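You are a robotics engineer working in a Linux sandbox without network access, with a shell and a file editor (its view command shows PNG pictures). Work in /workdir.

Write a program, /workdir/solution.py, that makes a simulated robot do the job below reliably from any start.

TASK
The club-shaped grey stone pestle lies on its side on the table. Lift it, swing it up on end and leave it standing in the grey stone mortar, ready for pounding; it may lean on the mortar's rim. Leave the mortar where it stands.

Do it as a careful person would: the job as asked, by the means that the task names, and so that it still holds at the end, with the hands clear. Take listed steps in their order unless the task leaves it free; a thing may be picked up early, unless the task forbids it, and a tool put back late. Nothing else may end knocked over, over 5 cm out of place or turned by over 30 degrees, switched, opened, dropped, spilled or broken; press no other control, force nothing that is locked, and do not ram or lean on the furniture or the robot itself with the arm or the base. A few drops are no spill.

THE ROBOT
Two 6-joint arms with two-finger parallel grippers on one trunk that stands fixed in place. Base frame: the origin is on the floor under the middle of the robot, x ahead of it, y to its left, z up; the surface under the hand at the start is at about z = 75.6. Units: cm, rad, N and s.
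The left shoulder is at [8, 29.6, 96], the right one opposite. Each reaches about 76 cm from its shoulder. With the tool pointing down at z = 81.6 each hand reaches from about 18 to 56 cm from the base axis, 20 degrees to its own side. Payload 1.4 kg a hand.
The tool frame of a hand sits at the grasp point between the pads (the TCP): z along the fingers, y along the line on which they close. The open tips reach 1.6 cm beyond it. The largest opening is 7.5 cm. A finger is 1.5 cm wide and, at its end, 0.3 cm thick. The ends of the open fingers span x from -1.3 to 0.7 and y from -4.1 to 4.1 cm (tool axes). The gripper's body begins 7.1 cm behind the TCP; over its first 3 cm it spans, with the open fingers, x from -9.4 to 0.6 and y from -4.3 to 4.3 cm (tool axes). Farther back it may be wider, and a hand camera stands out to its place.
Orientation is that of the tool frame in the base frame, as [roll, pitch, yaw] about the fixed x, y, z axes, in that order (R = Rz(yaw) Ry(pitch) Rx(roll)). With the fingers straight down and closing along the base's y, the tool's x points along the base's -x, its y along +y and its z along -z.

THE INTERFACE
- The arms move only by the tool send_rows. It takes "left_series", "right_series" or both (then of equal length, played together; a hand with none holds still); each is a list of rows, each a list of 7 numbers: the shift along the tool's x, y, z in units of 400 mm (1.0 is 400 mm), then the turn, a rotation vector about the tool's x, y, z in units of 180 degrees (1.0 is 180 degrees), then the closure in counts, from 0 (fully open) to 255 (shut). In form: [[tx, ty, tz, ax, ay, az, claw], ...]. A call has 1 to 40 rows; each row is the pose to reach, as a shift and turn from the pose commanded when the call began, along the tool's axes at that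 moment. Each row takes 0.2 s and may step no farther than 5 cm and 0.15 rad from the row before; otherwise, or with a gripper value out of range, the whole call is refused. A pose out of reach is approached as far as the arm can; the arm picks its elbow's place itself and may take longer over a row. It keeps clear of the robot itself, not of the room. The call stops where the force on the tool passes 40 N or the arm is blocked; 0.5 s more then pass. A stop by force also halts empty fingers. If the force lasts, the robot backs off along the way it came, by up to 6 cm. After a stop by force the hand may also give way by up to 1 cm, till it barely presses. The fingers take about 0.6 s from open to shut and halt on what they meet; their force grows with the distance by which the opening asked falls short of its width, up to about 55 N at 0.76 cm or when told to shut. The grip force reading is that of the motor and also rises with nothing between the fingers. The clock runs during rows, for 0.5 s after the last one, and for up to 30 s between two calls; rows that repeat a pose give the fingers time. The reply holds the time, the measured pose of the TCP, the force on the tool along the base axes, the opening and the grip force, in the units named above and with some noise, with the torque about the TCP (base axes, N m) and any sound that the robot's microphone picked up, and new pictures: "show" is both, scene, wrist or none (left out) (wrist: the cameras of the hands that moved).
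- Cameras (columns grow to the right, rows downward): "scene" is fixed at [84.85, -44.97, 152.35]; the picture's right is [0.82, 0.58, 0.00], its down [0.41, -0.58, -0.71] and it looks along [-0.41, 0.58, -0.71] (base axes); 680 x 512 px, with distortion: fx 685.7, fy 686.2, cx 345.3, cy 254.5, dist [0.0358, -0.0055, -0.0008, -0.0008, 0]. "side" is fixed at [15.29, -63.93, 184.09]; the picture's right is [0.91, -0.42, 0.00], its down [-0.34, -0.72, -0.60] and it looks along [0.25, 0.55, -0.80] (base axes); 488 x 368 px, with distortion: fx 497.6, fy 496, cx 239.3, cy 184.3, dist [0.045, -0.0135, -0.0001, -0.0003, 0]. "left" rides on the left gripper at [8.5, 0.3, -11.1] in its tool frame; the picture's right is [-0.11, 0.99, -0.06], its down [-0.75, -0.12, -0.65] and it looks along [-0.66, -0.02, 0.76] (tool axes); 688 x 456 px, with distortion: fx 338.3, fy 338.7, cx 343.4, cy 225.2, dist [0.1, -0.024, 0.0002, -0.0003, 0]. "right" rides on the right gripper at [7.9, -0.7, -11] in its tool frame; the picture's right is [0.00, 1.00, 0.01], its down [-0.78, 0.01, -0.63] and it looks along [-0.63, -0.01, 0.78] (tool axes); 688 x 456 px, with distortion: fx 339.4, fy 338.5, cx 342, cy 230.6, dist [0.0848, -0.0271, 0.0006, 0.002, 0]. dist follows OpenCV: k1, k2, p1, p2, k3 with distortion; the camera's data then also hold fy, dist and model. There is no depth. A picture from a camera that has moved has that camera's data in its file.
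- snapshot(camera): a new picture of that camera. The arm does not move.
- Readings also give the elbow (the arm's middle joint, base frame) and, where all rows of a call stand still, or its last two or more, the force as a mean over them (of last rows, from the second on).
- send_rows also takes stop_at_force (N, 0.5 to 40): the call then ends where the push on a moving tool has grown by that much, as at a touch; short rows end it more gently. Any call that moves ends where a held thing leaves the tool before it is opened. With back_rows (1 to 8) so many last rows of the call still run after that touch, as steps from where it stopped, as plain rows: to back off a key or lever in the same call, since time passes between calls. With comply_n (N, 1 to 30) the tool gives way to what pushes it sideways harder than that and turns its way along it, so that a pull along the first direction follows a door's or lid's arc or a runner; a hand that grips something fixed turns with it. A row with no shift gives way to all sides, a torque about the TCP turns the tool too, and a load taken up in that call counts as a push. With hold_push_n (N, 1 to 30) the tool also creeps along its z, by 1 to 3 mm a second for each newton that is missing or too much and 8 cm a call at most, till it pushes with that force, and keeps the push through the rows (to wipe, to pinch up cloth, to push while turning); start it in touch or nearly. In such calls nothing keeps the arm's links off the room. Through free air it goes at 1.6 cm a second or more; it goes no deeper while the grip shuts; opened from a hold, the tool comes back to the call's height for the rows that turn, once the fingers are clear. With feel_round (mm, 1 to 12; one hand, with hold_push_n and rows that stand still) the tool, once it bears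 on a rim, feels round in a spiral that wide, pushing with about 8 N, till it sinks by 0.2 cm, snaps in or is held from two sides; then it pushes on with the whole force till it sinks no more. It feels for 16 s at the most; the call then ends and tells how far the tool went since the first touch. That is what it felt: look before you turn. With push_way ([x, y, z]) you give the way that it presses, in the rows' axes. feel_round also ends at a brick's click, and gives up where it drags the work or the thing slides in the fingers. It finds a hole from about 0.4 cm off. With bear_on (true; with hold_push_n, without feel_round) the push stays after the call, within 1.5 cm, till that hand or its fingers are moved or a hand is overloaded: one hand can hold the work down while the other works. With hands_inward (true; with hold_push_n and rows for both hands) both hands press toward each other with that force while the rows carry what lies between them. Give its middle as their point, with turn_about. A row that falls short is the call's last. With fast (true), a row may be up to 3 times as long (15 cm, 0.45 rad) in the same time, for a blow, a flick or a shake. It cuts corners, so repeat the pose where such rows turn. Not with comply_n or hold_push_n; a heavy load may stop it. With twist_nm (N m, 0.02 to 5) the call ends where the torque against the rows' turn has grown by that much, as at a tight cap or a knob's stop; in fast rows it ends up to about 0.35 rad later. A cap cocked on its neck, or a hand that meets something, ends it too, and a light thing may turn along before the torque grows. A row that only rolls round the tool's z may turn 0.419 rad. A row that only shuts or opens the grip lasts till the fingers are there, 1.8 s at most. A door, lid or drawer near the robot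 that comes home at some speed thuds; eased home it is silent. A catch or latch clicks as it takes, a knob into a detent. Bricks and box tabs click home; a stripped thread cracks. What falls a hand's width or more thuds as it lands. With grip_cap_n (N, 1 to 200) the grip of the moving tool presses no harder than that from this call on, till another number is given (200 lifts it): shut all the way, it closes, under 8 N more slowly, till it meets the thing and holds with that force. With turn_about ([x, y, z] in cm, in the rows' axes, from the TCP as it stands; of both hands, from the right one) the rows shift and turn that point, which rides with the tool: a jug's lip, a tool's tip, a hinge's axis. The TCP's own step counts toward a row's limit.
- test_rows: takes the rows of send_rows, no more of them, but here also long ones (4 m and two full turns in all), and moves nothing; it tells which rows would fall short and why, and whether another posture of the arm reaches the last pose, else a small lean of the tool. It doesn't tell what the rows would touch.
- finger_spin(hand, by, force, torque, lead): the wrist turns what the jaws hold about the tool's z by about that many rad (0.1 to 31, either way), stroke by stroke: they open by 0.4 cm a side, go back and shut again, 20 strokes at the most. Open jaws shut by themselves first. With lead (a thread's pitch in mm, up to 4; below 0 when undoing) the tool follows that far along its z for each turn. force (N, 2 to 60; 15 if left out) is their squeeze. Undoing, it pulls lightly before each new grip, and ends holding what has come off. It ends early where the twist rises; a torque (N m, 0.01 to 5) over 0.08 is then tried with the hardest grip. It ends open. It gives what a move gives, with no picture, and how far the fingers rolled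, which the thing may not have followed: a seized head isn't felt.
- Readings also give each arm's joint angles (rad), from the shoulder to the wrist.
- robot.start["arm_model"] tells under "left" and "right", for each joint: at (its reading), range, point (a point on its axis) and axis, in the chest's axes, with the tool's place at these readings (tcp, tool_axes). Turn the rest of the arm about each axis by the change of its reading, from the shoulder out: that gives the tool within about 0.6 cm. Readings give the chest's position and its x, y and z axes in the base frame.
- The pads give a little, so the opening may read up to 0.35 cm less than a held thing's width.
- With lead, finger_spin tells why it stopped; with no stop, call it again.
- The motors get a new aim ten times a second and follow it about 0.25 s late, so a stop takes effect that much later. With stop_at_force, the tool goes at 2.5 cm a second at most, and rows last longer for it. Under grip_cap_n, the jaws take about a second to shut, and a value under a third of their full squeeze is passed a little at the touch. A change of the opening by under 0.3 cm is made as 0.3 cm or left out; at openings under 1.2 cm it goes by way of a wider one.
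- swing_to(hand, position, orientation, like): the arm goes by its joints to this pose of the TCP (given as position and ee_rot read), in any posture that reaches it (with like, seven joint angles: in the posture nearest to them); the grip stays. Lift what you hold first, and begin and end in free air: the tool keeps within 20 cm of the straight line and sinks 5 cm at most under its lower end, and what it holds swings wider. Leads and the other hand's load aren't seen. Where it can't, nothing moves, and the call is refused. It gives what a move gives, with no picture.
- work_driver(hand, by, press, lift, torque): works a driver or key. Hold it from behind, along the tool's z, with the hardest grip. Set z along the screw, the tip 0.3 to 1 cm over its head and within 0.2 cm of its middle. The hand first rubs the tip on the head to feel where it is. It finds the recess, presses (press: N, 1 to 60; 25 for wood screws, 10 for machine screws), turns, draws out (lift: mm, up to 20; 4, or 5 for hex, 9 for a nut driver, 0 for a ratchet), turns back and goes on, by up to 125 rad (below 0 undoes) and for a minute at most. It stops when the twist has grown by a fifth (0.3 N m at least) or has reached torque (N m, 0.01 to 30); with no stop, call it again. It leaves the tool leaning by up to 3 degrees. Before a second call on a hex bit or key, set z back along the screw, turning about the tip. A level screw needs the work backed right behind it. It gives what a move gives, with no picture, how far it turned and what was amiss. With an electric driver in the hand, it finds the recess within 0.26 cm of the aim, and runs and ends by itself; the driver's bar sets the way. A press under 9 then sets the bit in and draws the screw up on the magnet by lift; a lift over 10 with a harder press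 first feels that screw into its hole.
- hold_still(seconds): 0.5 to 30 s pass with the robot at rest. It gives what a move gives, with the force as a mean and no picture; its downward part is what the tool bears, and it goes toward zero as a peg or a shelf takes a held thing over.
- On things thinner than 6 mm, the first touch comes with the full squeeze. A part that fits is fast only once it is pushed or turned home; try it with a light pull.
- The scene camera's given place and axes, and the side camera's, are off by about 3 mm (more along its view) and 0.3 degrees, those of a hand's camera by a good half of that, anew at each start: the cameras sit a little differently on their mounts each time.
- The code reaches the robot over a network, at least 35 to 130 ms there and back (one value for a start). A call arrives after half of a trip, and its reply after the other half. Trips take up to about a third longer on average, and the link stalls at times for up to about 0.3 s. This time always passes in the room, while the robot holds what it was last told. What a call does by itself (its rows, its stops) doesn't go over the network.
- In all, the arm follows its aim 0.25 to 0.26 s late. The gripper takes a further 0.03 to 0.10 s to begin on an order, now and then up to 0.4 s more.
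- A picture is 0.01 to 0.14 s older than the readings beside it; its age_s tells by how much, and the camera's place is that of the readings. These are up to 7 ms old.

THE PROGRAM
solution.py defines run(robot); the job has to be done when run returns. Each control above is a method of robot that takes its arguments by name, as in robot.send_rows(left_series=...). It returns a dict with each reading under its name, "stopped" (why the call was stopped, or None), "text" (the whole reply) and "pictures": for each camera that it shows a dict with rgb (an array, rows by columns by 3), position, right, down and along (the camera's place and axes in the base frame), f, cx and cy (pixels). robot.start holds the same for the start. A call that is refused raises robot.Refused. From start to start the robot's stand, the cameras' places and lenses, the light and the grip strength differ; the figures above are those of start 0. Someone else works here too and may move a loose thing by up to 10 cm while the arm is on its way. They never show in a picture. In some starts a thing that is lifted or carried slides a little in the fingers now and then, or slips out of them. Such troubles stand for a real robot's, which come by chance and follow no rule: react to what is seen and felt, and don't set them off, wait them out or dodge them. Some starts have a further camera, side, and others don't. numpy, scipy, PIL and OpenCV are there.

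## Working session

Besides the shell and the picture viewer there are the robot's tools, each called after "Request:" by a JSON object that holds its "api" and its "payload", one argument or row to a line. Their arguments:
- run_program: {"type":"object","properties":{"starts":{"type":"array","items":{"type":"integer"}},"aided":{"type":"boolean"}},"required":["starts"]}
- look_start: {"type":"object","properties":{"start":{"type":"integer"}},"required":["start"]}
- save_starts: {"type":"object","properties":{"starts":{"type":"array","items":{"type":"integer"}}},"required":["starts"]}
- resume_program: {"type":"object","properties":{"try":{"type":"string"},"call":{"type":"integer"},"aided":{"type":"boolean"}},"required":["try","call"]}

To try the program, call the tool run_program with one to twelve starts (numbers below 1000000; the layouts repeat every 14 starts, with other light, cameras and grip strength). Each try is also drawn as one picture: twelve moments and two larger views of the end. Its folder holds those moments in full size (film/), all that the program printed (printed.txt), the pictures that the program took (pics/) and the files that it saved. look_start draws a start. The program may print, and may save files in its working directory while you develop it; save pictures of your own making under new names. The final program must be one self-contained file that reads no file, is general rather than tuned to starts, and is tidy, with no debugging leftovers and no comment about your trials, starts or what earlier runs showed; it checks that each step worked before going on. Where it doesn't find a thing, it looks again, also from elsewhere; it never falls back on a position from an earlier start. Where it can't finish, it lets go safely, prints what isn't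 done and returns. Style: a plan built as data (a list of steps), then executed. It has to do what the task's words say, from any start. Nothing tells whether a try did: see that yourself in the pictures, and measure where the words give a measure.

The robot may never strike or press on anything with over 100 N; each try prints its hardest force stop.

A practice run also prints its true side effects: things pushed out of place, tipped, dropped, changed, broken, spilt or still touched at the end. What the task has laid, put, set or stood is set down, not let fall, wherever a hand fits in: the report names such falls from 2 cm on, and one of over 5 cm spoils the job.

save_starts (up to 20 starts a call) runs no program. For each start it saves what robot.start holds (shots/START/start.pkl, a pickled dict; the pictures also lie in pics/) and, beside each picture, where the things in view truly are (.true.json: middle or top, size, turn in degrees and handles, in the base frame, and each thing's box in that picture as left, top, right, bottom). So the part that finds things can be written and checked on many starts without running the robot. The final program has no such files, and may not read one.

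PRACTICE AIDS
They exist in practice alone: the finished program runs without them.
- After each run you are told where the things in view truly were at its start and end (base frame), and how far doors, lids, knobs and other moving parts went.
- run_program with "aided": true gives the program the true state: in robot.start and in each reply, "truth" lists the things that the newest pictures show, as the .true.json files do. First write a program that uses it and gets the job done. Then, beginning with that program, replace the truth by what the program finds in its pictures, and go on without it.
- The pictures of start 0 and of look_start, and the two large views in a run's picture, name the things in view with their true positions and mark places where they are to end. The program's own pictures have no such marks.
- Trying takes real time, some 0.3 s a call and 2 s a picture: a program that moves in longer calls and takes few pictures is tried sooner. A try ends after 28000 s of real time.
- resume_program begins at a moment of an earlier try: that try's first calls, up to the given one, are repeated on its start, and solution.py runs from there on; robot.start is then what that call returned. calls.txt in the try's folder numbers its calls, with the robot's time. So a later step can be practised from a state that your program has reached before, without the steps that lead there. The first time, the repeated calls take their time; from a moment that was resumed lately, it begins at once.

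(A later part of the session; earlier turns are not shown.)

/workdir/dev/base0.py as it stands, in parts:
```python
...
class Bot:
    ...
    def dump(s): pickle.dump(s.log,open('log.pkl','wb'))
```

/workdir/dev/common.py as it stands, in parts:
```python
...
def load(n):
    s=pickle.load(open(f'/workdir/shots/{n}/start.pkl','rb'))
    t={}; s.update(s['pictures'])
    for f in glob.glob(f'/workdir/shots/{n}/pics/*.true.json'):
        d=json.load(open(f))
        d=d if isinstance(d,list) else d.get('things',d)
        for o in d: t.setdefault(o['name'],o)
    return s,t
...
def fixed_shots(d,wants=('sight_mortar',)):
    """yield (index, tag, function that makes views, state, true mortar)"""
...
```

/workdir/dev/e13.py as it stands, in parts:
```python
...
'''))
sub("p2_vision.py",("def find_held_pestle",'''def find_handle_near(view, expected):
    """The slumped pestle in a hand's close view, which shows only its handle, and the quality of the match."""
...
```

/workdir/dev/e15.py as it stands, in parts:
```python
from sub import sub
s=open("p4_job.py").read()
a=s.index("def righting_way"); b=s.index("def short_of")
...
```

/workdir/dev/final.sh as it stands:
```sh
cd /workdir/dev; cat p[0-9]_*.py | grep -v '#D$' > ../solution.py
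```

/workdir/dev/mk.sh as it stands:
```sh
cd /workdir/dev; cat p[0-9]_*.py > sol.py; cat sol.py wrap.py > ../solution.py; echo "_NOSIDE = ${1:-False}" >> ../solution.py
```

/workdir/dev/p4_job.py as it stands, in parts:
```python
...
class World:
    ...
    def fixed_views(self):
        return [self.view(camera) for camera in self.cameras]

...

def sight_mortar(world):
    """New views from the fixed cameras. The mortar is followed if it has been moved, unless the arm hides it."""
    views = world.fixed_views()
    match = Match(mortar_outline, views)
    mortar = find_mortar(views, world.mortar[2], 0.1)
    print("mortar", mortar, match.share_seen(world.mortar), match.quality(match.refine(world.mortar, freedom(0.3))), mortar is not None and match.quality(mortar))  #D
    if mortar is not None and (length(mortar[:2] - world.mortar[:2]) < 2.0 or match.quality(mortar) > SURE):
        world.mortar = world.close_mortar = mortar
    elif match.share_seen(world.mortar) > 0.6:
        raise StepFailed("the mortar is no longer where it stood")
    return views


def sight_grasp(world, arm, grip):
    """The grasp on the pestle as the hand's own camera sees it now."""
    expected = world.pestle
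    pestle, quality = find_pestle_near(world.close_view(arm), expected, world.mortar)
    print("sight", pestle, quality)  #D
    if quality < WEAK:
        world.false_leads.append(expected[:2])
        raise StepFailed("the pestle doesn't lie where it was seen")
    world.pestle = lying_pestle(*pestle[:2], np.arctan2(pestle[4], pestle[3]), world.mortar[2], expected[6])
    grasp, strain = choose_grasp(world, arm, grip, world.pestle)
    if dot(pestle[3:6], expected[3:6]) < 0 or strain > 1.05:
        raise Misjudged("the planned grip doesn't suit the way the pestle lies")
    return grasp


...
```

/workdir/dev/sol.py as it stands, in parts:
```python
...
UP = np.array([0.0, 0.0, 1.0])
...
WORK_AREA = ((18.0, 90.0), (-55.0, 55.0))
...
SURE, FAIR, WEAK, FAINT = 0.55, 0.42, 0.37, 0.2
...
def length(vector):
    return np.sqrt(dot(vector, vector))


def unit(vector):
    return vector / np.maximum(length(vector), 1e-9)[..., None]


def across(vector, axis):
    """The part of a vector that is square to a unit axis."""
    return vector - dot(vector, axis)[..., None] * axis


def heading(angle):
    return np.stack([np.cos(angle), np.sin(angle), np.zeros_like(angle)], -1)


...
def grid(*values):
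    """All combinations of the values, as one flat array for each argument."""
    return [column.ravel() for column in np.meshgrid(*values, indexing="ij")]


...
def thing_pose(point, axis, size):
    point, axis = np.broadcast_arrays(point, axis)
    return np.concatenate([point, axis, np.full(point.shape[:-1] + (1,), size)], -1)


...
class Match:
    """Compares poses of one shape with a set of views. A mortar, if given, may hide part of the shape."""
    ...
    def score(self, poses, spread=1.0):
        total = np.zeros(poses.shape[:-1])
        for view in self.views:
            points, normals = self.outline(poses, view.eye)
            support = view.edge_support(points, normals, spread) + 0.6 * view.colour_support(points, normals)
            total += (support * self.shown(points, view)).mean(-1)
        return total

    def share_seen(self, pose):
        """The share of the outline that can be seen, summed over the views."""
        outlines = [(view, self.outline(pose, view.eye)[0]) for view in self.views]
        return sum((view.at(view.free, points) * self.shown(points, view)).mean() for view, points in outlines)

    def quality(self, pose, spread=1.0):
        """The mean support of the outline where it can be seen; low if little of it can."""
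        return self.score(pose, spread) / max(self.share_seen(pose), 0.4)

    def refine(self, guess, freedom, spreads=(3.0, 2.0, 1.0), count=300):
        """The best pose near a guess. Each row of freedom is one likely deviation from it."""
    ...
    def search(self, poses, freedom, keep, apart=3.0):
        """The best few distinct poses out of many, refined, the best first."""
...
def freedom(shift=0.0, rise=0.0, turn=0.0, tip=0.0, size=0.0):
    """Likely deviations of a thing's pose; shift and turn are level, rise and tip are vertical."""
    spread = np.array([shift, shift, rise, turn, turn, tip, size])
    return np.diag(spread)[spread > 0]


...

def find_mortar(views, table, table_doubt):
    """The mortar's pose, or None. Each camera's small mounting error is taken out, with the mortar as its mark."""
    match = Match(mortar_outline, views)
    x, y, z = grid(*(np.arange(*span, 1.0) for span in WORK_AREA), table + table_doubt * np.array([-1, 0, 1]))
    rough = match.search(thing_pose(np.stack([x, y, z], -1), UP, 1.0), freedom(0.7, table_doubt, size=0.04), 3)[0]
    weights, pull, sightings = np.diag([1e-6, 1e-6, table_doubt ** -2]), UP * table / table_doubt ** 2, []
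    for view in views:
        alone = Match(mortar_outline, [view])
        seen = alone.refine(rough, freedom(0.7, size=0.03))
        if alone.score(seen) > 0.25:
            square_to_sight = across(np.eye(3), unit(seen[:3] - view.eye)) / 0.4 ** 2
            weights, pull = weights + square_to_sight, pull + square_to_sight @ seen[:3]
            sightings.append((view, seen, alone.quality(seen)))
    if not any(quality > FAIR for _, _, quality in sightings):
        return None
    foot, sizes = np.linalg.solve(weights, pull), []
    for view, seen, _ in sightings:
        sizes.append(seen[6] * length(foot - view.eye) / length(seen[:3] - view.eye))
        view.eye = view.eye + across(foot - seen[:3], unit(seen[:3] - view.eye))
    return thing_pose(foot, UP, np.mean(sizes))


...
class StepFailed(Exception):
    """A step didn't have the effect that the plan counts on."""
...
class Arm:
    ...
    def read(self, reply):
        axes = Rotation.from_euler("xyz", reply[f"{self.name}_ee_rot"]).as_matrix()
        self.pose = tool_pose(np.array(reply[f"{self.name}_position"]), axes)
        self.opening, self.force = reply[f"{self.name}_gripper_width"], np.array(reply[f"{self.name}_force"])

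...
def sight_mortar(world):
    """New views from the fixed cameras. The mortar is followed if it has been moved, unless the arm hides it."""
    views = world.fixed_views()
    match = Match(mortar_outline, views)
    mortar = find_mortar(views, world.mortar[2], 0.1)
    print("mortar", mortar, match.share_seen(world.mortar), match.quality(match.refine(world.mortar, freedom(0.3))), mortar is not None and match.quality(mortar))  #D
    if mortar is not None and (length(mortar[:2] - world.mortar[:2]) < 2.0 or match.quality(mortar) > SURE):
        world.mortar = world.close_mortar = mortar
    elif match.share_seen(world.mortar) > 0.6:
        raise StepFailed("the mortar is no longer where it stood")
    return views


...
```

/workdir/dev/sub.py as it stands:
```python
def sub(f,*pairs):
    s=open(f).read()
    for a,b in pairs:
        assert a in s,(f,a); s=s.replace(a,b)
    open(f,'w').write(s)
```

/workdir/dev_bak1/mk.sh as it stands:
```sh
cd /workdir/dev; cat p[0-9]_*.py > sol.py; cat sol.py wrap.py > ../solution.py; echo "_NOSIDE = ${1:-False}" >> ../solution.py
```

```bash
cd /workdir/dev && export OMP_NUM_THREADS=1 OPENBLAS_NUM_THREADS=1 && python - <<'E'
from sub import sub
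sub('p2_vision.py',
('''def find_mortar(views, table, table_doubt):
    """The mortar's pose, or None. Each camera's small mounting error is taken out, with the mortar as its mark."""
    match = Match(mortar_outline, views)
    x, y, z = grid(*(np.arange(*span, 1.0) for span in WORK_AREA), table + table_doubt * np.array([-1, 0, 1]))
    rough = match.search(thing_pose(np.stack([x, y, z], -1), UP, 1.0), freedom(0.7, table_doubt, size=0.04), 3)[0]
    weights, pull, sightings = np.diag([1e-6, 1e-6, table_doubt ** -2]), UP * table / table_doubt ** 2, []
    for view in views:
        alone = Match(mortar_outline, [view])
        seen = alone.refine(rough, freedom(0.7, size=0.03))
        if alone.score(seen) > 0.25:
            square_to_sight = across(np.eye(3), unit(seen[:3] - view.eye)) / 0.4 ** 2
            weights, pull = weights + square_to_sight, pull + square_to_sight @ seen[:3]
            sightings.append((view, seen, alone.quality(seen)))
    if not any(quality > FAIR for _, _, quality in sightings):
        return None
    foot, sizes''',
'''def mortar_sightings(views, rough):
    """Each view that shows a mortar near a rough pose, with the pose that it gives and the quality of the match."""
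    sightings = []
    for view in views:
        match = Match(mortar_outline, [view])
        seen = match.refine(rough, freedom(0.7, size=0.03))
        if match.score(seen) > 0.25:
            sightings.append((view, seen, match.quality(seen)))
    return sightings


def find_mortar(views, table, table_doubt, hints=()):
    """The mortar's pose, or None. Each camera's small mounting error is taken out, with the mortar as its mark.
    The hints are poses to try in any case, since a partly hidden mortar doesn't stand out in the search."""
    x, y, z = grid(*(np.arange(*span, 1.0) for span in WORK_AREA), table + table_doubt * np.array([-1, 0, 1]))
    poses = thing_pose(np.stack([x, y, z], -1), UP, 1.0)
    roughs = [*hints, *Match(mortar_outline, views).search(poses, freedom(0.7, table_doubt, size=0.04), 3)]
    sightings = max((mortar_sightings(views, rough) for rough in roughs),
                    key=lambda sightings: sum(quality ** 2 for _, _, quality in sightings))
    if not any(quality > FAIR for _, _, quality in sightings):
        return None
    weights, pull = np.diag([1e-6, 1e-6, table_doubt ** -2]), UP * table / table_doubt ** 2
    for view, seen, _ in sightings:
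        square_to_sight = across(np.eye(3), unit(seen[:3] - view.eye)) / 0.4 ** 2
        weights, pull = weights + square_to_sight, pull + square_to_sight @ seen[:3]
    foot, sizes'''))
sub('p4_job.py',("mortar = find_mortar(views, world.mortar[2], 0.1)\n","mortar = find_mortar(views, world.mortar[2], 0.1, [world.mortar])\n"))
E
sh mk.sh; cat > t18.py <<'E'
from common import *; from sol import *; import sys, time
part=int(sys.argv[1]); ds={}
for f in sorted(glob.glob('/workdir/runs/*/log.pkl')): ds[f.split('start')[-1]]=os.path.dirname(f)
rng=np.random.default_rng(1); out=[]
import sol; ms=sol.mortar_sightings; seen=[]
def spy(v,r):
    s=ms(v,r); seen.append(s); return s
sol.mortar_sightings=spy
for d in sorted(ds.values())[part::2]:
    for i,tag,mk,st,m in list(fixed_shots(d))[:5]:
        old=st['mortar']; row=[d.split('/')[-1],i,tag.split('/')[0]]
        for moved in (0,rng.uniform(2,10)):
            V=mk(); o=old.copy(); o[:3]+=moved*heading(rng.uniform(0,7)); seen.clear(); t=time.time()
            f=find_mortar(V,old[2],0.1,[o]); M=Match(mortar_outline,V)
            oth=[q for s in seen for _,p,q in s if length(p[:2]-old[:2])>3]; own=[q for s in seen for _,p,q in s if length(p[:2]-old[:2])<=3]
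            row.append((M.share_seen(old),-1 if f is None else length(f[:2]-m[:2]),0 if f is None else M.quality(f),max(oth+[0]),max(own+[0]),time.time()-t))
        out.append(row)
pickle.dump(out,open(f't18_{part}.pkl','wb'))
E
(timeout 560 python t18.py 0 & timeout 560 python t18.py 1; wait) 2>&1 | tail -5; python - <<'E'
import pickle,numpy as np
R=sum((pickle.load(open(f'/workdir/dev/t18_{p}.pkl','rb')) for p in (0,1)),[]); print(len(R), len({r[0] for r in R}))
for k in (3,4):
    A=np.array([r[k] for r in R]); ok=A[:,1]>=0
    print('found',ok.sum(),'err',np.percentile(A[ok,1],[50,95,100]).round(2),'none shares',np.sort(A[~ok,0]).round(2),'other q',np.percentile(A[:,3],[50,95,100]).round(2),'own',np.percentile(A[ok,4],[0,2,10,50]).round(2),'t',A[:,5].mean().round(1))
print([(r[1],np.round(r[3],2)) for r in R if '122' in r[0]])
E
```

```text
195 40
found 194 err [0.44 1.03 1.46] none shares [0.36] other q [0.   0.34 0.36] own [0.49 0.49 0.55 0.64] t 1.6
found 194 err [0.44 1.03 1.46] none shares [0.36] other q [0.   0.34 0.36] own [0.49 0.49 0.55 0.64] t 1.6
[(7, array([ 0.36, -1.  ,  0.  ,  0.35,  0.  ,  1.71])), (42, array([1.29, 0.48, 0.6 , 0.  , 0.61, 1.8 ])), (70, array([1.96, 0.59, 0.63, 0.31, 0.64, 1.72])), (75, array([1.07, 0.53, 0.68, 0.3 , 0.68, 1.76]))]
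```

```bash
cd /workdir/dev && export OMP_NUM_THREADS=1 OPENBLAS_NUM_THREADS=1 && python - <<'E'
import re
s=open('p4_job.py').read()
a=s.index('def sight_mortar'); b=s.index('def sight_grasp')
s=s[:a]+'''def sight_mortar(world):
    """New views from the fixed cameras. The mortar is followed if it has been moved, unless the arm hides it."""
    views, last = world.fixed_views(), world.mortar
    clear_views = [view for view in views if Match(mortar_outline, [view]).share_seen(last) > 0.7]
    mortar = find_mortar(views, last[2], 0.1, [last])
    print("mortar", mortar, len(clear_views), mortar is not None and Match(mortar_outline, views).quality(mortar))  #D
    if mortar is None:
        if clear_views and not mortar_sightings(clear_views, last):
            raise StepFailed("the mortar is no longer where it stood")
    elif clear_views or length(mortar[:2] - last[:2]) < 2.0 or Match(mortar_outline, views).quality(mortar) > SURE:
        world.mortar = world.close_mortar = mortar
    return views


'''+s[b:]
open('p4_job.py','w').write(s)
E
sh mk.sh; ls ../shots | tr '\n' ' '; cat t_vis.py | head -30
```

```text
0 1 10 1001 11 12 123456 13 14 15 16 17 18 19 2 20 2002 21 22 23 234567 24 25 26 27 3 3003 345678 4 4004 5 50005 6 60006 7 70007 8 800008 9 900009 from common import *
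import sol,sys,time
from multiprocessing import Pool
np.set_printoptions(precision=2,suppress=True,linewidth=200)
def one(a):
    n,cams=a; s,t=load(n); tm,tp=truth_poses(t)
    views=[sol.View(s[c],hulls(s,skip=c),G if c in sol.HANDS else 1.0) for c in cams]
    m=sol.find_mortar(views,76.,0.7)
    if m is None: return [n]+[np.nan]*7
    me=sol.length(m[:2]-tm[:2])
    if cams[0] in sol.HANDS and me<12: views[0].eye=views[0].eye+tm[:3]-m[:3]; m=tm
    sq=sol.find_standing_pestle(views,m,1.0)[1]
    f=sol.find_lying_pestles(views,m)
    good=[(q,p) for q,p in f if sol.length(p[:2]-tp[:2])<3.5 and abs(p[3:6]@tp[3:6])>.95]
    bad=[q for q,p in f if sol.length(p[:2]-tp[:2])>9]
    q,p=good[0] if good else (0,tp*np.nan)
    return [n,me,sq,q/len(cams),max(bad+[0])/len(cams),sol.length(p[:2]-tp[:2]),p[3:6]@tp[3:6],0]
G=1.0
if __name__=='__main__':
  for cams in [c.split(',') for c in sys.argv[1:]]:
    R=np.array(Pool(2).map(one,[(n,cams) for n in NS]),float)
    print(cams,'no mortar',R[np.isnan(R[:,1]),0]); R=R[~np.isnan(R[:,1])]
    for k,name in enumerate(['mortar err','false standing','true merit','false merit','pestle err'],1): print(' ',name,np.nanpercentile(R[:,k],[0,10,25,50,75,90,100]))
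    print('  wrong',R[(R[:,3]<R[:,4])|~(R[:,6]>0)][:,:7])
```

Request:
{"api": "save_starts", "payload": {
  "starts": [5000,5001,5002,5003,5004,5005,5006,5007,5008,5009,5010,5011,5012,5013,5014,5015,5016,5017,5018,5019]
}}

```text
shots/5000: start.pkl, pics/000_scene.true.json, pics/000_right.true.json, pics/000_left.true.json, pics/000_side.true.json
shots/5001: start.pkl, pics/000_scene.true.json, pics/000_right.true.json, pics/000_left.true.json, pics/000_side.true.json
shots/5002: start.pkl, pics/000_scene.true.json, pics/000_right.true.json, pics/000_left.true.json, pics/000_side.true.json
shots/5003: start.pkl, pics/000_scene.true.json, pics/000_right.true.json, pics/000_left.true.json, pics/000_side.true.json
shots/5004: start.pkl, pics/000_scene.true.json, pics/000_right.true.json, pics/000_left.true.json, pics/000_side.true.json
shots/5005: start.pkl, pics/000_scene.true.json, pics/000_right.true.json, pics/000_left.true.json, pics/000_side.true.json
shots/5006: start.pkl, pics/000_scene.true.json, pics/000_right.true.json, pics/000_left.true.json, pics/000_side.true.json
shots/5007: start.pkl, pics/000_scene.true.json, pics/000_right.true.json, pics/000_left.true.json, pics/000_side.true.json
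shots/5008: start.pkl, pics/000_scene.true.json, pics/000_right.true.json, pics/000_left.true.json, pics/000_side.true.json
shots/5009: start.pkl, pics/000_scene.true.json, pics/000_right.true.json, pics/000_left.true.json, pics/000_side.true.json
shots/5010: start.pkl, pics/000_scene.true.json, pics/000_right.true.json, pics/000_left.true.json, pics/000_side.true.json
shots/5011: start.pkl, pics/000_scene.true.json, pics/000_right.true.json, pics/000_left.true.json, pics/000_side.true.json
shots/5012: start.pkl, pics/000_scene.true.json, pics/000_right.true.json, pics/000_left.true.json, pics/000_side.true.json
shots/5013: start.pkl, pics/000_scene.true.json, pics/000_right.true.json, pics/000_left.true.json, pics/000_side.true.json
shots/5014: start.pkl, pics/000_scene.true.json, pics/000_right.true.json, pics/000_left.true.json, pics/000_side.true.json
shots/5015: start.pkl, pics/000_scene.true.json, pics/000_right.true.json, pics/000_left.true.json, pics/000_side.true.json
shots/5016: start.pkl, pics/000_scene.true.json, pics/000_right.true.json, pics/000_left.true.json, pics/000_side.true.json
shots/5017: start.pkl, pics/000_scene.true.json, pics/000_right.true.json, pics/000_left.true.json, pics/000_side.true.json
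shots/5018: start.pkl, pics/000_scene.true.json, pics/000_right.true.json, pics/000_left.true.json, pics/000_side.true.json
shots/5019: start.pkl, pics/000_scene.true.json, pics/000_right.true.json, pics/000_left.true.json, pics/000_side.true.json
```

```bash
cd /workdir/dev && export OMP_NUM_THREADS=1 OPENBLAS_NUM_THREADS=1 && sed -i 's/find_standing_pestle(views,m,1.0)/find_standing_pestle(views,m)/; s#q/len(cams),max(bad+\[0\])/len(cams)#q,max(bad+[0])#; s/for c in cams\]$/for c in cams if c in s]/' t_vis.py && timeout 570 python t_vis.py scene scene,side
```

```text
['scene'] no mortar []
  mortar err [0.05 0.34 0.41 0.66 0.93 1.12 1.86]
  false standing [0.06 0.1  0.14 0.18 0.22 0.31 0.52]
  true merit [0.36 0.55 0.7  0.84 1.12 1.19 1.27]
  false merit [0.22 0.26 0.28 0.31 0.37 0.42 0.45]
  pestle err [0.11 0.3  0.45 0.71 1.03 1.33 2.02]
  wrong [[  26.      0.58    0.13    0.43    0.3     0.94   -0.97]
 [5013.      1.04    0.11    0.36    0.39    2.02    1.  ]]
['scene', 'side'] no mortar []
  mortar err [0.05 0.13 0.22 0.34 0.5  0.69 1.28]
  false standing [0.   0.03 0.05 0.09 0.14 0.2  0.27]
  true merit [0.59 0.65 0.74 0.86 0.92 1.1  1.2 ]
  false merit [0.   0.13 0.15 0.18 0.21 0.25 0.45]
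  pestle err [0.08 0.15 0.27 0.4  0.58 0.71 1.27]
  wrong []
```

```bash
cd /workdir/dev && sh final.sh; cd ..; awk 'length>120{print FILENAME": "FNR": "length}' solution.py; grep -c '#D' solution.py; python -c "import solution"; rm -rf __pycache__
```

```text
0
```

Request:
{"api": "run_program", "payload": {
  "starts": [122,126,127,128,129,130,131,132,133,134,135,136]
}}

```text
start 122: the program ran to its end; ended at 290 s after 166 calls; force stops 0; side effects: none; picture: runs/032_start122/film.png
truly, at the start (base frame, cm): pestle middle [58.4, 5.7, 78.5], turned -94.0 degrees; stone mortar middle [56.8, -9.4, 81.2], turned -95.0 degrees; spring roll middle [62.5, -39.5, 78.5], turned -66.0 degrees; spring roll middle [66.2, -39.6, 78.5], turned -59.0 degrees; dinner plate middle [67.0, -37.9, 77.8], turned -61.0 degrees; spring roll middle [68.1, -36.8, 78.5], turned -62.0 degrees; garlic clove middle [66.7, -20.0, 77.2], turned -63.0 degrees; spring roll middle [71.4, -36.2, 78.5], turned -55.0 degrees; spring roll wrapper middle [58.1, -64.4, 78.3], its own corners [[49.6, -55.9, 78.3], [49.5, -72.9, 78.3], [66.5, -72.9, 78.3], [66.6, -55.9, 78.3]], 100% lying open; rolling board middle [58.1, -64.4, 77.6], turned -94.0 degrees
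truly, at the end (base frame, cm): pestle middle [53.6, -6.7, 86.4], turned -125.0 degrees; stone mortar middle [56.7, -9.3, 81.2], turned -95.0 degrees; spring roll middle [62.5, -39.5, 78.5], turned -66.0 degrees
draw the left hand back
draw the right hand back
find the mortar and the pestle
draw the right hand back
reach over the pestle
straddle the pestle
grip the pestle
lift the pestle
carry the pestle nearer
lay the pestle down
let go
draw the right hand back
reach over the pestle
straddle the pestle
grip the pestle
lift the pestle
That didn't work: stopped in row 5 (left hand): the held thing left the tool; the commanded pose is now the measured one
open the fingers
draw the left hand back
draw the right hand back
find the mortar and the pestle
draw the right hand back
reach over the pestle
straddle the pestle
grip the pestle
lift the pestle
swing the pestle up on end
That didn't work: stopped in row 4 (left hand): the held thing left the tool; the commanded pose is now the measured one
open the fingers
draw the left hand back
draw the right hand back
find the mortar and the pestle
draw the right hand back
reach over the pestle
straddle the pestle
grip the pestle
lift the pestle
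swing the pestle up on end
raise it above the rim
bring it over the mortar
lower it to the mortar's floor
seat it near the rim
lean it on the rim
let go
back off
draw the left hand back
see that the pestle stands
Done: the pestle stands in the mortar, leaning 26 degrees.

start 126: the program ran to its end; ended at 201 s after 120 calls; force stops 0; side effects: none; picture: runs/032_start126/film.png
truly, at the start (base frame, cm): pestle middle [57.8, 18.0, 77.3], turned -84.0 degrees; stone mortar middle [60.8, 1.6, 80.0], turned -76.0 degrees; spring roll middle [60.4, -21.4, 77.3], turned -123.0 degrees; spring roll middle [58.9, -18.0, 77.3], turned -130.0 degrees; dinner plate middle [62.3, -21.3, 76.6], turned -125.0 degrees; spring roll middle [63.7, -21.9, 77.3], turned -126.0 degrees; spring roll middle [65.7, -24.6, 77.3], turned -119.0 degrees; spring roll wrapper middle [69.6, -51.1, 77.3], its own corners [[59.8, -44.2, 77.3], [62.7, -60.9, 77.3], [79.4, -58.1, 77.3], [76.5, -41.3, 77.3]], 100% lying open; rolling board middle [69.6, -51.1, 76.5], turned -84.0 degrees; garlic clove middle [70.4, -5.9, 76.0], turned -53.0 degrees
truly, at the end (base frame, cm): pestle middle [57.5, 3.9, 85.3], turned -116.0 degrees; stone mortar middle [60.8, 1.6, 80.0], turned -76.0 degrees; spring roll middle [58.9, -18.0, 77.3], turned -130.0 degrees; spring roll middle [60.4, -21.4, 77.3], turned -123.0 degrees
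draw the left hand back
draw the right hand back
find the mortar and the pestle
draw the right hand back
reach over the pestle
straddle the pestle
grip the pestle
lift the pestle
carry the pestle nearer
lay the pestle down
let go
draw the right hand back
reach over the pestle
straddle the pestle
grip the pestle
lift the pestle
swing the pestle up on end
raise it above the rim
bring it over the mortar
lower it to the mortar's floor
seat it near the rim
lean it on the rim
let go
back off
draw the left hand back
see that the pestle stands
Done: the pestle stands in the mortar, leaning 23 degrees.

start 127: the program ran to its end; ended at 424 s after 254 calls; force stops 0; side effects: none; picture: runs/032_start127/film.png
truly, at the start (base frame, cm): pestle middle [59.4, 4.9, 77.9], turned -89.0 degrees; stone mortar middle [58.9, -10.2, 80.7], turned -100.0 degrees; spring roll middle [65.3, -40.2, 78.0], turned -49.0 degrees; spring roll middle [68.8, -39.3, 78.0], turned -42.0 degrees; dinner plate middle [69.1, -37.4, 77.3], turned -44.0 degrees; spring roll middle [69.8, -36.0, 78.0], turned -45.0 degrees; garlic clove middle [69.9, -20.1, 76.7], turned -58.0 degrees; spring roll middle [72.8, -34.5, 78.0], turned -38.0 degrees; spring roll wrapper middle [65.1, -65.1, 77.9], its own corners [[55.9, -57.3, 77.9], [57.3, -74.2, 77.9], [74.3, -72.8, 77.9], [72.9, -55.9, 77.9]], 100% lying open; rolling board middle [65.1, -65.1, 77.1], turned -89.0 degrees
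truly, at the end (base frame, cm): pestle middle [37.7, 7.6, 77.9], turned -126.0 degrees; stone mortar middle [58.9, -10.2, 80.7], turned -100.0 degrees
the pestle up on end
That didn't work: stopped in row 12 (left hand): the held thing left the tool; the commanded pose is now the measured one
open the fingers
draw the left hand back
draw the right hand back
find the mortar and the pestle
draw the left hand back
reach over the pestle
straddle the pestle
grip the pestle
lift the pestle
That didn't work: the right arm is at the end of its reach
take the pestle back
lay the pestle down
That didn't work: the right arm is at the end of its reach
take the pestle back
lay the pestle down
let go
draw the left hand back
draw the right hand back
That didn't work: the right arm is at the end of its reach
draw the left hand back
draw the right hand back
That didn't work: the right arm is at the end of its reach
draw the left hand back
draw the right hand back
That didn't work: the right arm is at the end of its reach
draw the left hand back
draw the right hand back
That didn't work: the right arm is at the end of its reach
draw the left hand back
draw the right hand back
That didn't work: the right arm is at the end of its reach
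draw the left hand back
draw the right hand back
That didn't work: the right arm is at the end of its reach
draw the left hand back
draw the right hand back
find the mortar and the pestle
draw the left hand back
reach over the pestle
straddle the pestle
grip the pestle
lift the pestle
swing the pestle up on end
That didn't work: the right arm is at the end of its reach
take the pestle back
That didn't work: the right hand is held back
take the pestle back
lay the pestle down
That didn't work: the right arm is at the end of its reach
take the pestle back
lay the pestle down
let go
draw the left hand back
draw the right hand back
That didn't work: the right arm is at the end of its reach
draw the left hand back
draw the right hand back
find the mortar and the pestle
draw the left hand back
reach over the pestle
straddle the pestle
grip the pestle
lift the pestle
That didn't work: the right hand is held back
take the pestle back
lay the pestle down
let go
draw the left hand back
draw the right hand back
That didn't work: the right arm is at the end of its reach
draw the left hand back
draw the right hand back
That didn't work: the right arm is at the end of its reach
Not done: the pestle isn't seen standing in the mortar (the right arm is at the end of its reach).
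draw the left hand back
draw the right hand back
Not done either: the hands aren't clear (the right arm is at the end of its reach).

start 128: the program ran to its end; ended at 207 s after 122 calls; force stops 0; side effects: none; picture: runs/032_start128/film.png
truly, at the start (base frame, cm): pestle middle [65.1, 12.3, 78.6], turned -85.0 degrees; stone mortar middle [67.6, -4.3, 81.3], turned -67.0 degrees; spring roll middle [69.1, -21.9, 78.7], turned -129.0 degrees; spring roll middle [70.7, -25.3, 78.7], turned -122.0 degrees; dinner plate middle [72.6, -25.2, 78.0], turned -124.0 degrees; spring roll middle [74.1, -25.7, 78.7], turned -125.0 degrees; spring roll middle [76.1, -28.4, 78.7], turned -118.0 degrees; garlic clove middle [77.2, -11.9, 77.4], turned -54.0 degrees
truly, at the end (base frame, cm): pestle middle [64.3, -1.9, 86.7], turned -118.0 degrees; stone mortar middle [67.6, -4.3, 81.3], turned -67.0 degrees
draw the left hand back
draw the right hand back
find the mortar and the pestle
draw the right hand back
reach over the pestle
straddle the pestle
grip the pestle
lift the pestle
carry the pestle nearer
lay the pestle down
let go
draw the right hand back
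reach over the pestle
straddle the pestle
grip the pestle
lift the pestle
swing the pestle up on end
raise it above the rim
bring it over the mortar
lower it to the mortar's floor
seat it near the rim
lean it on the rim
let go
back off
draw the left hand back
see that the pestle stands
Done: the pestle stands in the mortar, leaning 21 degrees.

start 129: the program ran to its end; ended at 202 s after 119 calls; force stops 0; side effects: none; picture: runs/032_start129/film.png
truly, at the start (base frame, cm): pestle middle [61.2, -0.6, 77.3], turned -94.0 degrees; stone mortar middle [60.3, -17.2, 80.0], turned -76.0 degrees
truly, at the end (base frame, cm): pestle middle [56.2, -18.1, 85.3], turned -75.0 degrees; stone mortar middle [60.2, -17.2, 80.0], turned -75.0 degrees; spring roll middle [60.2, -36.6, 77.3], turned -108.0 degrees
draw the left hand back
draw the right hand back
find the mortar and the pestle
draw the left hand back
reach over the pestle
straddle the pestle
grip the pestle
lift the pestle
carry the pestle nearer
lay the pestle down
let go
draw the left hand back
reach over the pestle
straddle the pestle
grip the pestle
lift the pestle
swing the pestle up on end
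raise it above the rim
bring it over the mortar
lower it to the mortar's floor
seat it near the rim
lean it on the rim
let go
back off
draw the right hand back
see that the pestle stands
Done: the pestle stands in the mortar, leaning 20 degrees.

start 130: the program ran to its end; ended at 206 s after 124 calls; force stops 0; side effects: none; picture: runs/032_start130/film.png
truly, at the start (base frame, cm): pestle middle [60.3, 6.7, 78.0], turned -87.0 degrees; stone mortar middle [60.7, -8.7, 80.7], turned -90.0 degrees; spring roll middle [68.3, -35.4, 78.0], turned -51.0 degrees; spring roll middle [71.9, -34.5, 78.0], turned -44.0 degrees; dinner plate middle [72.2, -32.7, 77.3], turned -46.0 degrees; spring roll middle [73.0, -31.3, 78.0], turned -47.0 degrees; garlic clove middle [71.9, -17.8, 76.7], turned -56.0 degrees; spring roll middle [76.1, -29.9, 78.0], turned -40.0 degrees; mango chunk middle [78.6, 15.3, 78.2], turned 161.0 degrees; small speckled bowl middle [80.1, 14.8, 78.9], turned -79.0 degrees
truly, at the end (base frame, cm): pestle middle [56.9, -7.0, 86.0], turned -114.0 degrees; stone mortar middle [60.7, -8.7, 80.7], turned -90.0 degrees
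draw the left hand back
draw the right hand back
find the mortar and the pestle
draw the right hand back
reach over the pestle
straddle the pestle
grip the pestle
lift the pestle
carry the pestle nearer
lay the pestle down
let go
draw the right hand back
reach over the pestle
straddle the pestle
grip the pestle
lift the pestle
swing the pestle up on end
raise it above the rim
bring it over the mortar
lower it to the mortar's floor
seat it near the rim
lean it on the rim
let go
back off
draw the left hand back
see that the pestle stands
Done: the pestle stands in the mortar, leaning 21 degrees.

start 131: the program ran to its end; ended at 257 s after 147 calls; force stops 0; side effects: none; picture: runs/032_start131/film.png
truly, at the start (base frame, cm): pestle middle [63.0, 1.7, 77.3], turned -96.0 degrees; stone mortar middle [61.6, -12.8, 80.0], turned -94.0 degrees
truly, at the end (base frame, cm): pestle middle [59.0, -9.7, 85.3], turned -54.0 degrees; stone mortar middle [61.6, -12.8, 80.0], turned -94.0 degrees; spring roll middle [58.2, -36.7, 77.3], turned -155.0 degrees; spring roll middle [58.2, -40.4, 77.3], turned -148.0 degrees; dinner plate middle [59.9, -41.2, 76.6], turned -150.0 degrees; spring roll middle [61.0, -42.3, 77.3], turned -151.0 degrees
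draw the left hand back
draw the right hand back
find the mortar and the pestle
draw the right hand back
reach over the pestle
straddle the pestle
grip the pestle
lift the pestle
That didn't work: stopped in row 1 (left hand): the held thing left the tool; the commanded pose is now the measured one
open the fingers
draw the left hand back
draw the right hand back
find the mortar and the pestle
draw the right hand back
reach over the pestle
straddle the pestle
grip the pestle
lift the pestle
carry the pestle nearer
lay the pestle down
let go
draw the right hand back
reach over the pestle
straddle the pestle
grip the pestle
lift the pestle
swing the pestle up on end
raise it above the rim
bring it over the mortar
lower it to the mortar's floor
seat it near the rim
lean it on the rim
let go
back off
draw the left hand back
see that the pestle stands
Done: the pestle stands in the mortar, leaning 22 degrees.

start 132: the program ran to its end; ended at 380 s after 220 calls; force stops 0; side effects: none; picture: runs/032_start132/film.png
truly, at the start (base frame, cm): pestle middle [62.4, 17.7, 77.3], turned -85.0 degrees; stone mortar middle [62.8, 1.3, 80.0], turned -82.0 degrees; spring roll middle [74.9, -26.8, 77.3], turned -37.0 degrees; spring roll middle [78.2, -25.1, 77.3], turned -30.0 degrees; dinner plate middle [78.1, -23.2, 76.6], turned -32.0 degrees; spring roll wrapper middle [73.1, -51.7, 77.3], its own corners [[63.4, -44.6, 77.3], [66.0, -61.4, 77.3], [82.8, -58.8, 77.3], [80.2, -42.0, 77.3]], 100% lying open; rolling board middle [73.1, -51.7, 76.5], turned -85.0 degrees; spring roll middle [78.6, -21.7, 77.3], turned -33.0 degrees; garlic clove middle [74.7, -6.5, 76.0], turned -54.0 degrees; spring roll middle [81.2, -19.6, 77.3], turned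 -26.0 degrees
truly, at the end (base frame, cm): pestle middle [59.1, 3.1, 85.3], turned 38.0 degrees; stone mortar middle [62.8, 1.3, 80.0], turned -82.0 degrees
draw the left hand back
draw the right hand back
find the mortar and the pestle
draw the right hand back
reach over the pestle
straddle the pestle
grip the pestle
lift the pestle
carry the pestle nearer
lay the pestle down
let go
draw the right hand back
reach over the pestle
straddle the pestle
grip the pestle
lift the pestle
swing the pestle up on end
That didn't work: stopped in row 12 (left hand): the held thing left the tool; the commanded pose is now the measured one
open the fingers
draw the left hand back
draw the right hand back
find the mortar and the pestle
draw the right hand back
reach over the pestle
straddle the pestle
grip the pestle
lift the pestle
carry the pestle nearer
lay the pestle down
let go
draw the right hand back
reach over the pestle
straddle the pestle
grip the pestle
lift the pestle
swing the pestle up on end
That didn't work: stopped in row 9 (left hand): the held thing left the tool; the commanded pose is now the measured one
open the fingers
draw the left hand back
draw the right hand back
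find the mortar and the pestle
draw the right hand back
reach over the pestle
straddle the pestle
grip the pestle
lift the pestle
swing the pestle up on end
raise it above the rim
bring it over the mortar
lower it to the mortar's floor
seat it near the rim
lean it on the rim
let go
back off
draw the left hand back
see that the pestle stands
Done: the pestle stands in the mortar, leaning 22 degrees.

start 133: the program ran to its end; ended at 187 s after 115 calls; force stops 0; side effects: none; picture: runs/032_start133/film.png
truly, at the start (base frame, cm): pestle middle [62.6, 10.4, 76.8], turned -85.0 degrees; stone mortar middle [64.9, -5.6, 79.5], turned -78.0 degrees
truly, at the end (base frame, cm): pestle middle [61.4, -3.5, 84.8], turned -134.0 degrees; stone mortar middle [64.9, -5.6, 79.5], turned -79.0 degrees
draw the left hand back
draw the right hand back
find the mortar and the pestle
draw the right hand back
reach over the pestle
straddle the pestle
grip the pestle
lift the pestle
carry the pestle nearer
lay the pestle down
let go
draw the right hand back
reach over the pestle
straddle the pestle
grip the pestle
lift the pestle
swing the pestle up on end
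raise it above the rim
bring it over the mortar
lower it to the mortar's floor
seat it near the rim
lean it on the rim
let go
back off
draw the left hand back
see that the pestle stands
Done: the pestle stands in the mortar, leaning 23 degrees.

start 134: the program ran to its end; ended at 195 s after 121 calls; force stops 0; side effects: none; picture: runs/032_start134/film.png
truly, at the start (base frame, cm): pestle middle [63.2, 17.1, 78.5], turned -83.0 degrees; stone mortar middle [65.9, 0.1, 81.2], turned -85.0 degrees; spring roll middle [79.6, -20.0, 78.5], turned -137.0 degrees; spring roll middle [78.9, -16.3, 78.5], turned -144.0 degrees; spring roll wrapper middle [76.3, -51.8, 78.5], its own corners [[66.4, -45.1, 78.5], [69.6, -61.8, 78.5], [86.3, -58.6, 78.5], [83.1, -41.9, 78.5]], 100% lying open; rolling board middle [76.3, -51.8, 77.6], turned -83.0 degrees; dinner plate middle [81.4, -20.3, 77.8], turned -139.0 degrees
truly, at the end (base frame, cm): pestle middle [62.5, 2.5, 86.5], turned -123.0 degrees; stone mortar middle [65.9, 0.1, 81.2], turned -85.0 degrees
draw the left hand back
draw the right hand back
find the mortar and the pestle
draw the right hand back
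reach over the pestle
straddle the pestle
grip the pestle
lift the pestle
carry the pestle nearer
lay the pestle down
let go
draw the right hand back
reach over the pestle
straddle the pestle
grip the pestle
lift the pestle
swing the pestle up on end
raise it above the rim
bring it over the mortar
lower it to the mortar's floor
seat it near the rim
lean it on the rim
let go
back off
draw the left hand back
see that the pestle stands
Done: the pestle stands in the mortar, leaning 22 degrees.

start 135: the program ran to its end; ended at 196 s after 123 calls; force stops 0; side effects: none; picture: runs/032_start135/film.png
truly, at the start (base frame, cm): pestle middle [63.8, 13.3, 77.9], turned -86.0 degrees; stone mortar middle [65.6, -2.2, 80.7], turned -90.0 degrees; spring roll middle [66.3, -23.6, 78.0], turned -136.0 degrees; spring roll middle [67.4, -27.1, 78.0], turned -129.0 degrees; dinner plate middle [69.3, -27.3, 77.3], turned -131.0 degrees; spring roll middle [70.7, -28.0, 78.0], turned -132.0 degrees; spring roll middle [72.3, -30.9, 78.0], turned -125.0 degrees; garlic clove middle [75.5, -11.0, 76.7], turned -55.0 degrees; spring roll wrapper middle [73.0, -56.2, 78.0], its own corners [[63.5, -48.9, 78.0], [65.7, -65.8, 78.0], [82.6, -63.5, 78.0], [80.3, -46.6, 78.0]], 100% lying open; rolling board middle [73.0, -56.2, 77.1], turned -86.0 degrees
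truly, at the end (base frame, cm): pestle middle [62.0, -0.1, 86.0], turned -116.0 degrees; stone mortar middle [65.6, -2.2, 80.7], turned -90.0 degrees
draw the left hand back
draw the right hand back
find the mortar and the pestle
draw the right hand back
reach over the pestle
straddle the pestle
grip the pestle
lift the pestle
carry the pestle nearer
lay the pestle down
let go
draw the right hand back
reach over the pestle
straddle the pestle
grip the pestle
lift the pestle
swing the pestle up on end
raise it above the rim
bring it over the mortar
lower it to the mortar's floor
seat it near the rim
lean it on the rim
let go
back off
draw the left hand back
see that the pestle stands
Done: the pestle stands in the mortar, leaning 20 degrees.

start 136: the program ran to its end; ended at 197 s after 125 calls; force stops 0; side effects: none; picture: runs/032_start136/film.png
truly, at the start (base frame, cm): pestle middle [58.4, 5.7, 78.5], turned -94.0 degrees; stone mortar middle [56.8, -9.4, 81.2], turned -95.0 degrees; spring roll middle [62.5, -39.5, 78.5], turned -66.0 degrees; spring roll middle [66.2, -39.6, 78.5], turned -59.0 degrees; dinner plate middle [67.0, -37.9, 77.8], turned -61.0 degrees; spring roll middle [68.1, -36.8, 78.5], turned -62.0 degrees; garlic clove middle [66.7, -20.0, 77.2], turned -63.0 degrees; spring roll middle [71.4, -36.2, 78.5], turned -55.0 degrees; spring roll wrapper middle [58.1, -64.4, 78.3], its own corners [[49.6, -55.9, 78.3], [49.5, -72.9, 78.3], [66.5, -72.9, 78.3], [66.6, -55.9, 78.3]], 100% lying open; rolling board middle [58.1, -64.4, 77.6], turned -94.0 degrees; mango chunk middle [75.1, 3.7, 78.7], turned 132.0 degrees
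truly, at the end (base frame, cm): pestle middle [54.1, -6.3, 86.5], turned -130.0 degrees; stone mortar middle [56.8, -9.3, 81.2], turned -94.0 degrees; spring roll middle [62.5, -39.5, 78.5], turned -66.0 degrees
draw the left hand back
draw the right hand back
find the mortar and the pestle
draw the right hand back
reach over the pestle
straddle the pestle
grip the pestle
lift the pestle
carry the pestle nearer
lay the pestle down
let go
draw the right hand back
reach over the pestle
straddle the pestle
grip the pestle
lift the pestle
swing the pestle up on end
raise it above the rim
bring it over the mortar
lower it to the mortar's floor
seat it near the rim
lean it on the rim
let go
back off
draw the left hand back
see that the pestle stands
Done: the pestle stands in the mortar, leaning 23 degrees.
```

```bash
cd /workdir/runs/032_start127 && sed -n 1,40p printed.txt | cut -c1-60 | uniq | tr '\n' ';'; echo; sed -n 60,135p calls.txt | awk '{printf "%s:%s ", $1, substr($4,2,1)}'; echo; ls pics | grep png | tr '\n' ' '; ls film
```

```text
draw the left hand back;draw the right hand back;find the mortar and the pestle;draw the right hand back;reach over the pestle;straddle the pestle;grip the pestle;lift the pestle;carry the pestle nearer;lay the pestle down;let go;draw the right hand back;reach over the pestle;straddle the pestle;grip the pestle;lift the pestle;swing the pestle up on end;That didn't work: stopped in row 12 (left hand): the held th;open the fingers;draw the left hand back;draw the right hand back;find the mortar and the pestle;draw the left hand back;reach over the pestle;straddle the pestle;grip the pestle;lift the pestle;That didn't work: the right arm is at the end of its reach;take the pestle back;lay the pestle down;That didn't work: the right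 arm is at the end of its reach;take the pestle back;lay the pestle down;let go;draw the left hand back;draw the right hand back;That didn't work: the right arm is at the end of its reach;draw the left hand back;draw the right hand back;That didn't work: the right arm is at the end of its reach;
60:e 61:e 62:e 63:e 64:e 65:n 66:e 67:e 68:e 69:e 70:e 71:e 72:e 73:n 74:n 75:e 76:n 77:n 78:n 79:e 80:e 81:n 82:e 83:e 84:e 85:e 86:e 87:e 88:e 89:e 90:n 91:e 92:e 93:n 94:e 95:e 96:e 97:e 98:e 99:e 100:e 101:e 102:e 103:e 104:e 105:e 106:e 107:e 108:e 109:e 110:e 111:e 112:e 113:e 114:e 115:e 116:e 117:e 118:e 119:n 120:n 121:e 122:e 123:n 124:n 125:n 126:e 127:e 128:e 129:e 130:e 131:n 132:e 133:e 134:e 135:e 
000_left.png 000_right.png 000_scene.png 000_side.png 004_scene.png 005_side.png 008_scene.png 009_side.png 010_left.png 016_left.png 036_left.png 040_left.png 060_scene.png 061_side.png 062_left.png 066_left.png 081_left.png 092_scene.png 093_side.png 096_scene.png 097_side.png 098_right.png 101_right.png 112_right.png 115_right.png 145_scene.png 146_side.png 150_scene.png 151_side.png 152_right.png 158_right.png 191_right.png 198_right.png 201_right.png 235_scene.png 236_side.png 239_scene.png 240_side.png 241_right.png 244_right.png 273_right.png 00_0s.png
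01_21s.png
02_51s.png
03_74s.png
04_96s.png
05_121s.png
06_152s.png
07_191s.png
08_223s.png
09_280s.png
10_350s.png
11_424s.png
```

View /workdir/runs/032_start127/film.png

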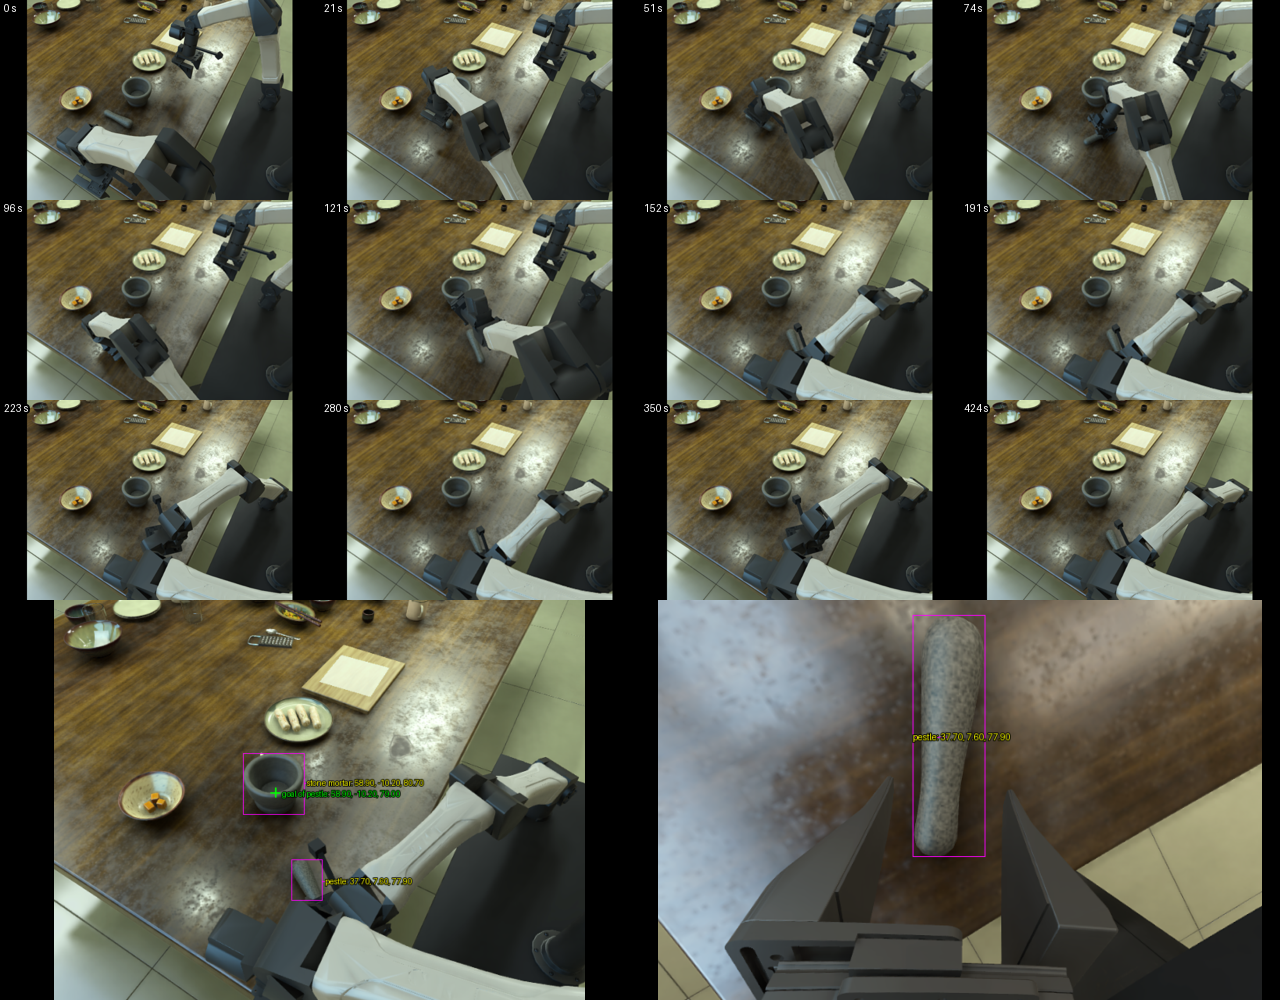

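```bash
cd /workdir && cp solution.py dev/v3_solution.py && mkdir -p dev/v3 && cp dev/p[0-9]_*.py dev/v3/ && cat > solution.py <<'E'
import numpy as np
from scipy.spatial.transform import Rotation
def run(robot):
    s=robot.start; print(s['text'])
    R=Rotation.from_euler('xyz',s['right_ee_rot']).as_matrix()
    for d in ([0,0,1],[0,-1,0.5],[1,0,0.5],[-1,0,.5]):
        rows=[[*map(float,np.array(d)*k*2@R/40),0,0,0,0] for k in range(1,7)]
        r=robot.test_rows(right_series=rows); print(d,{k:v for k,v in r.items() if k!='pictures'})
E
```

```text
(no output)
```

Request:
{"api": "resume_program", "payload": {
  "try": "032_start127",
  "call": 254
}}

```text
start 127: the program ran to its end; ended at 424 s after 4 calls; force stops 0; side effects: none; picture: runs/033_start127/film.png
truly, at the start (base frame, cm): pestle middle [59.4, 4.9, 77.9], turned -89.0 degrees; stone mortar middle [58.9, -10.2, 80.7], turned -100.0 degrees; spring roll middle [65.3, -40.2, 78.0], turned -49.0 degrees; spring roll middle [68.8, -39.3, 78.0], turned -42.0 degrees; dinner plate middle [69.1, -37.4, 77.3], turned -44.0 degrees; spring roll middle [69.8, -36.0, 78.0], turned -45.0 degrees; garlic clove middle [69.9, -20.1, 76.7], turned -58.0 degrees; spring roll middle [72.8, -34.5, 78.0], turned -38.0 degrees; spring roll wrapper middle [65.1, -65.1, 77.9], its own corners [[55.9, -57.3, 77.9], [57.3, -74.2, 77.9], [74.3, -72.8, 77.9], [72.9, -55.9, 77.9]], 100% lying open; rolling board middle [65.1, -65.1, 77.1], turned -89.0 degrees
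truly, at the end (base frame, cm): pestle middle [37.7, 7.6, 77.9], turned -126.0 degrees; stone mortar middle [58.9, -10.2, 80.7], turned -100.0 degrees
: [-0.04, -0.06, 0.01]
left_gripper_width: 6.02
left_grasp_force: 0.0
left_joint angles: [-0.065, -0.255, 0.0, 2.168, 1.225, 1.567, -0.07]
left_elbow: [1.29, 29.69, 121.49]
right_position: [34.28, 10.09, 84.32]
right_ee_rot: [3.107, -0.531, -0.546]
right_force: [0.9, -1.1, -1.4]
right_wrist_torque: [0.03, 0.04, 0.05]
right_gripper_width: 6.07
right_grasp_force: 0.1
right_joint angles: [1.201, 1.168, 0.0, 0.745, 1.37, 2.084, -1.346]
right_elbow: [15.5, -5.49, 106.3]
right hand out of reach, approached as far as the arm can: row 2 (row 2: the arm would meet the other arm; short by 0.8 cm and 0.0 rad)
right joints allow a turn about the tool's z of: [0.0, -0.698]
chest position: [-0.01, 0.01, 95.99]
chest axes: [[1.0, 0.0, 0.0], [0.0, 1.0, 0.0], [0.0, 0.0, 1.0]]
[0, 0, 1] {'stopped': None, 'text': 'right hand would fall short: row 1, 2, 3, 4, 5, 6 (row 1: the arm would meet the other arm; short by 2.0 cm and 0.0 rad; no clear posture reaches the last pose from here; it does with the tool turned by [0.192, -0.122, 0.14] rad about the base axes)', 'right hand would fall short': 'row 1, 2, 3, 4, 5, 6 (row 1: the arm would meet the other arm; short by 2.0 cm and 0.0 rad; no clear posture reaches the last pose from here; it does with the tool turned by [0.192, -0.122, 0.14] rad about the base axes)'}
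[0, -1, 0.5] {'stopped': None, 'text': 'every row is in reach', 'every row is in reach': ''}
[1, 0, 0.5] {'stopped': None, 'text': 'right hand would fall short: row 1, 2, 3, 4, 5, 6 (row 1: the arm would meet the other arm; short by 2.2 cm and 0.0 rad; no clear posture reaches the last pose from here; it does with the tool turned by [0.192, -0.122, 0.14] rad about the base axes)', 'right hand would fall short': 'row 1, 2, 3, 4, 5, 6 (row 1: the arm would meet the other arm; short by 2.2 cm and 0.0 rad; no clear posture reaches the last pose from here; it does with the tool turned by [0.192, -0.122, 0.14] rad about the base axes)'}
[-1, 0, 0.5] {'stopped': None, 'text': 'right hand would fall short: row 1, 2, 3, 4, 5, 6 (row 1: the arm would meet the other arm; short by 2.3 cm and 0.0 rad; no clear posture reaches the last pose from here; it does with the tool turned by [0.192, -0.122, 0.14] rad about the base axes)', 'right hand would fall short': 'row 1, 2, 3, 4, 5, 6 (row 1: the arm would meet the other arm; short by 2.3 cm and 0.0 rad; no clear posture reaches the last pose from here; it does with the tool turned by [0.192, -0.122, 0.14] rad about the base axes)'}
```

```bash
cd /workdir && cp dev/v3_solution.py solution.py
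```

```text
(no output)
```

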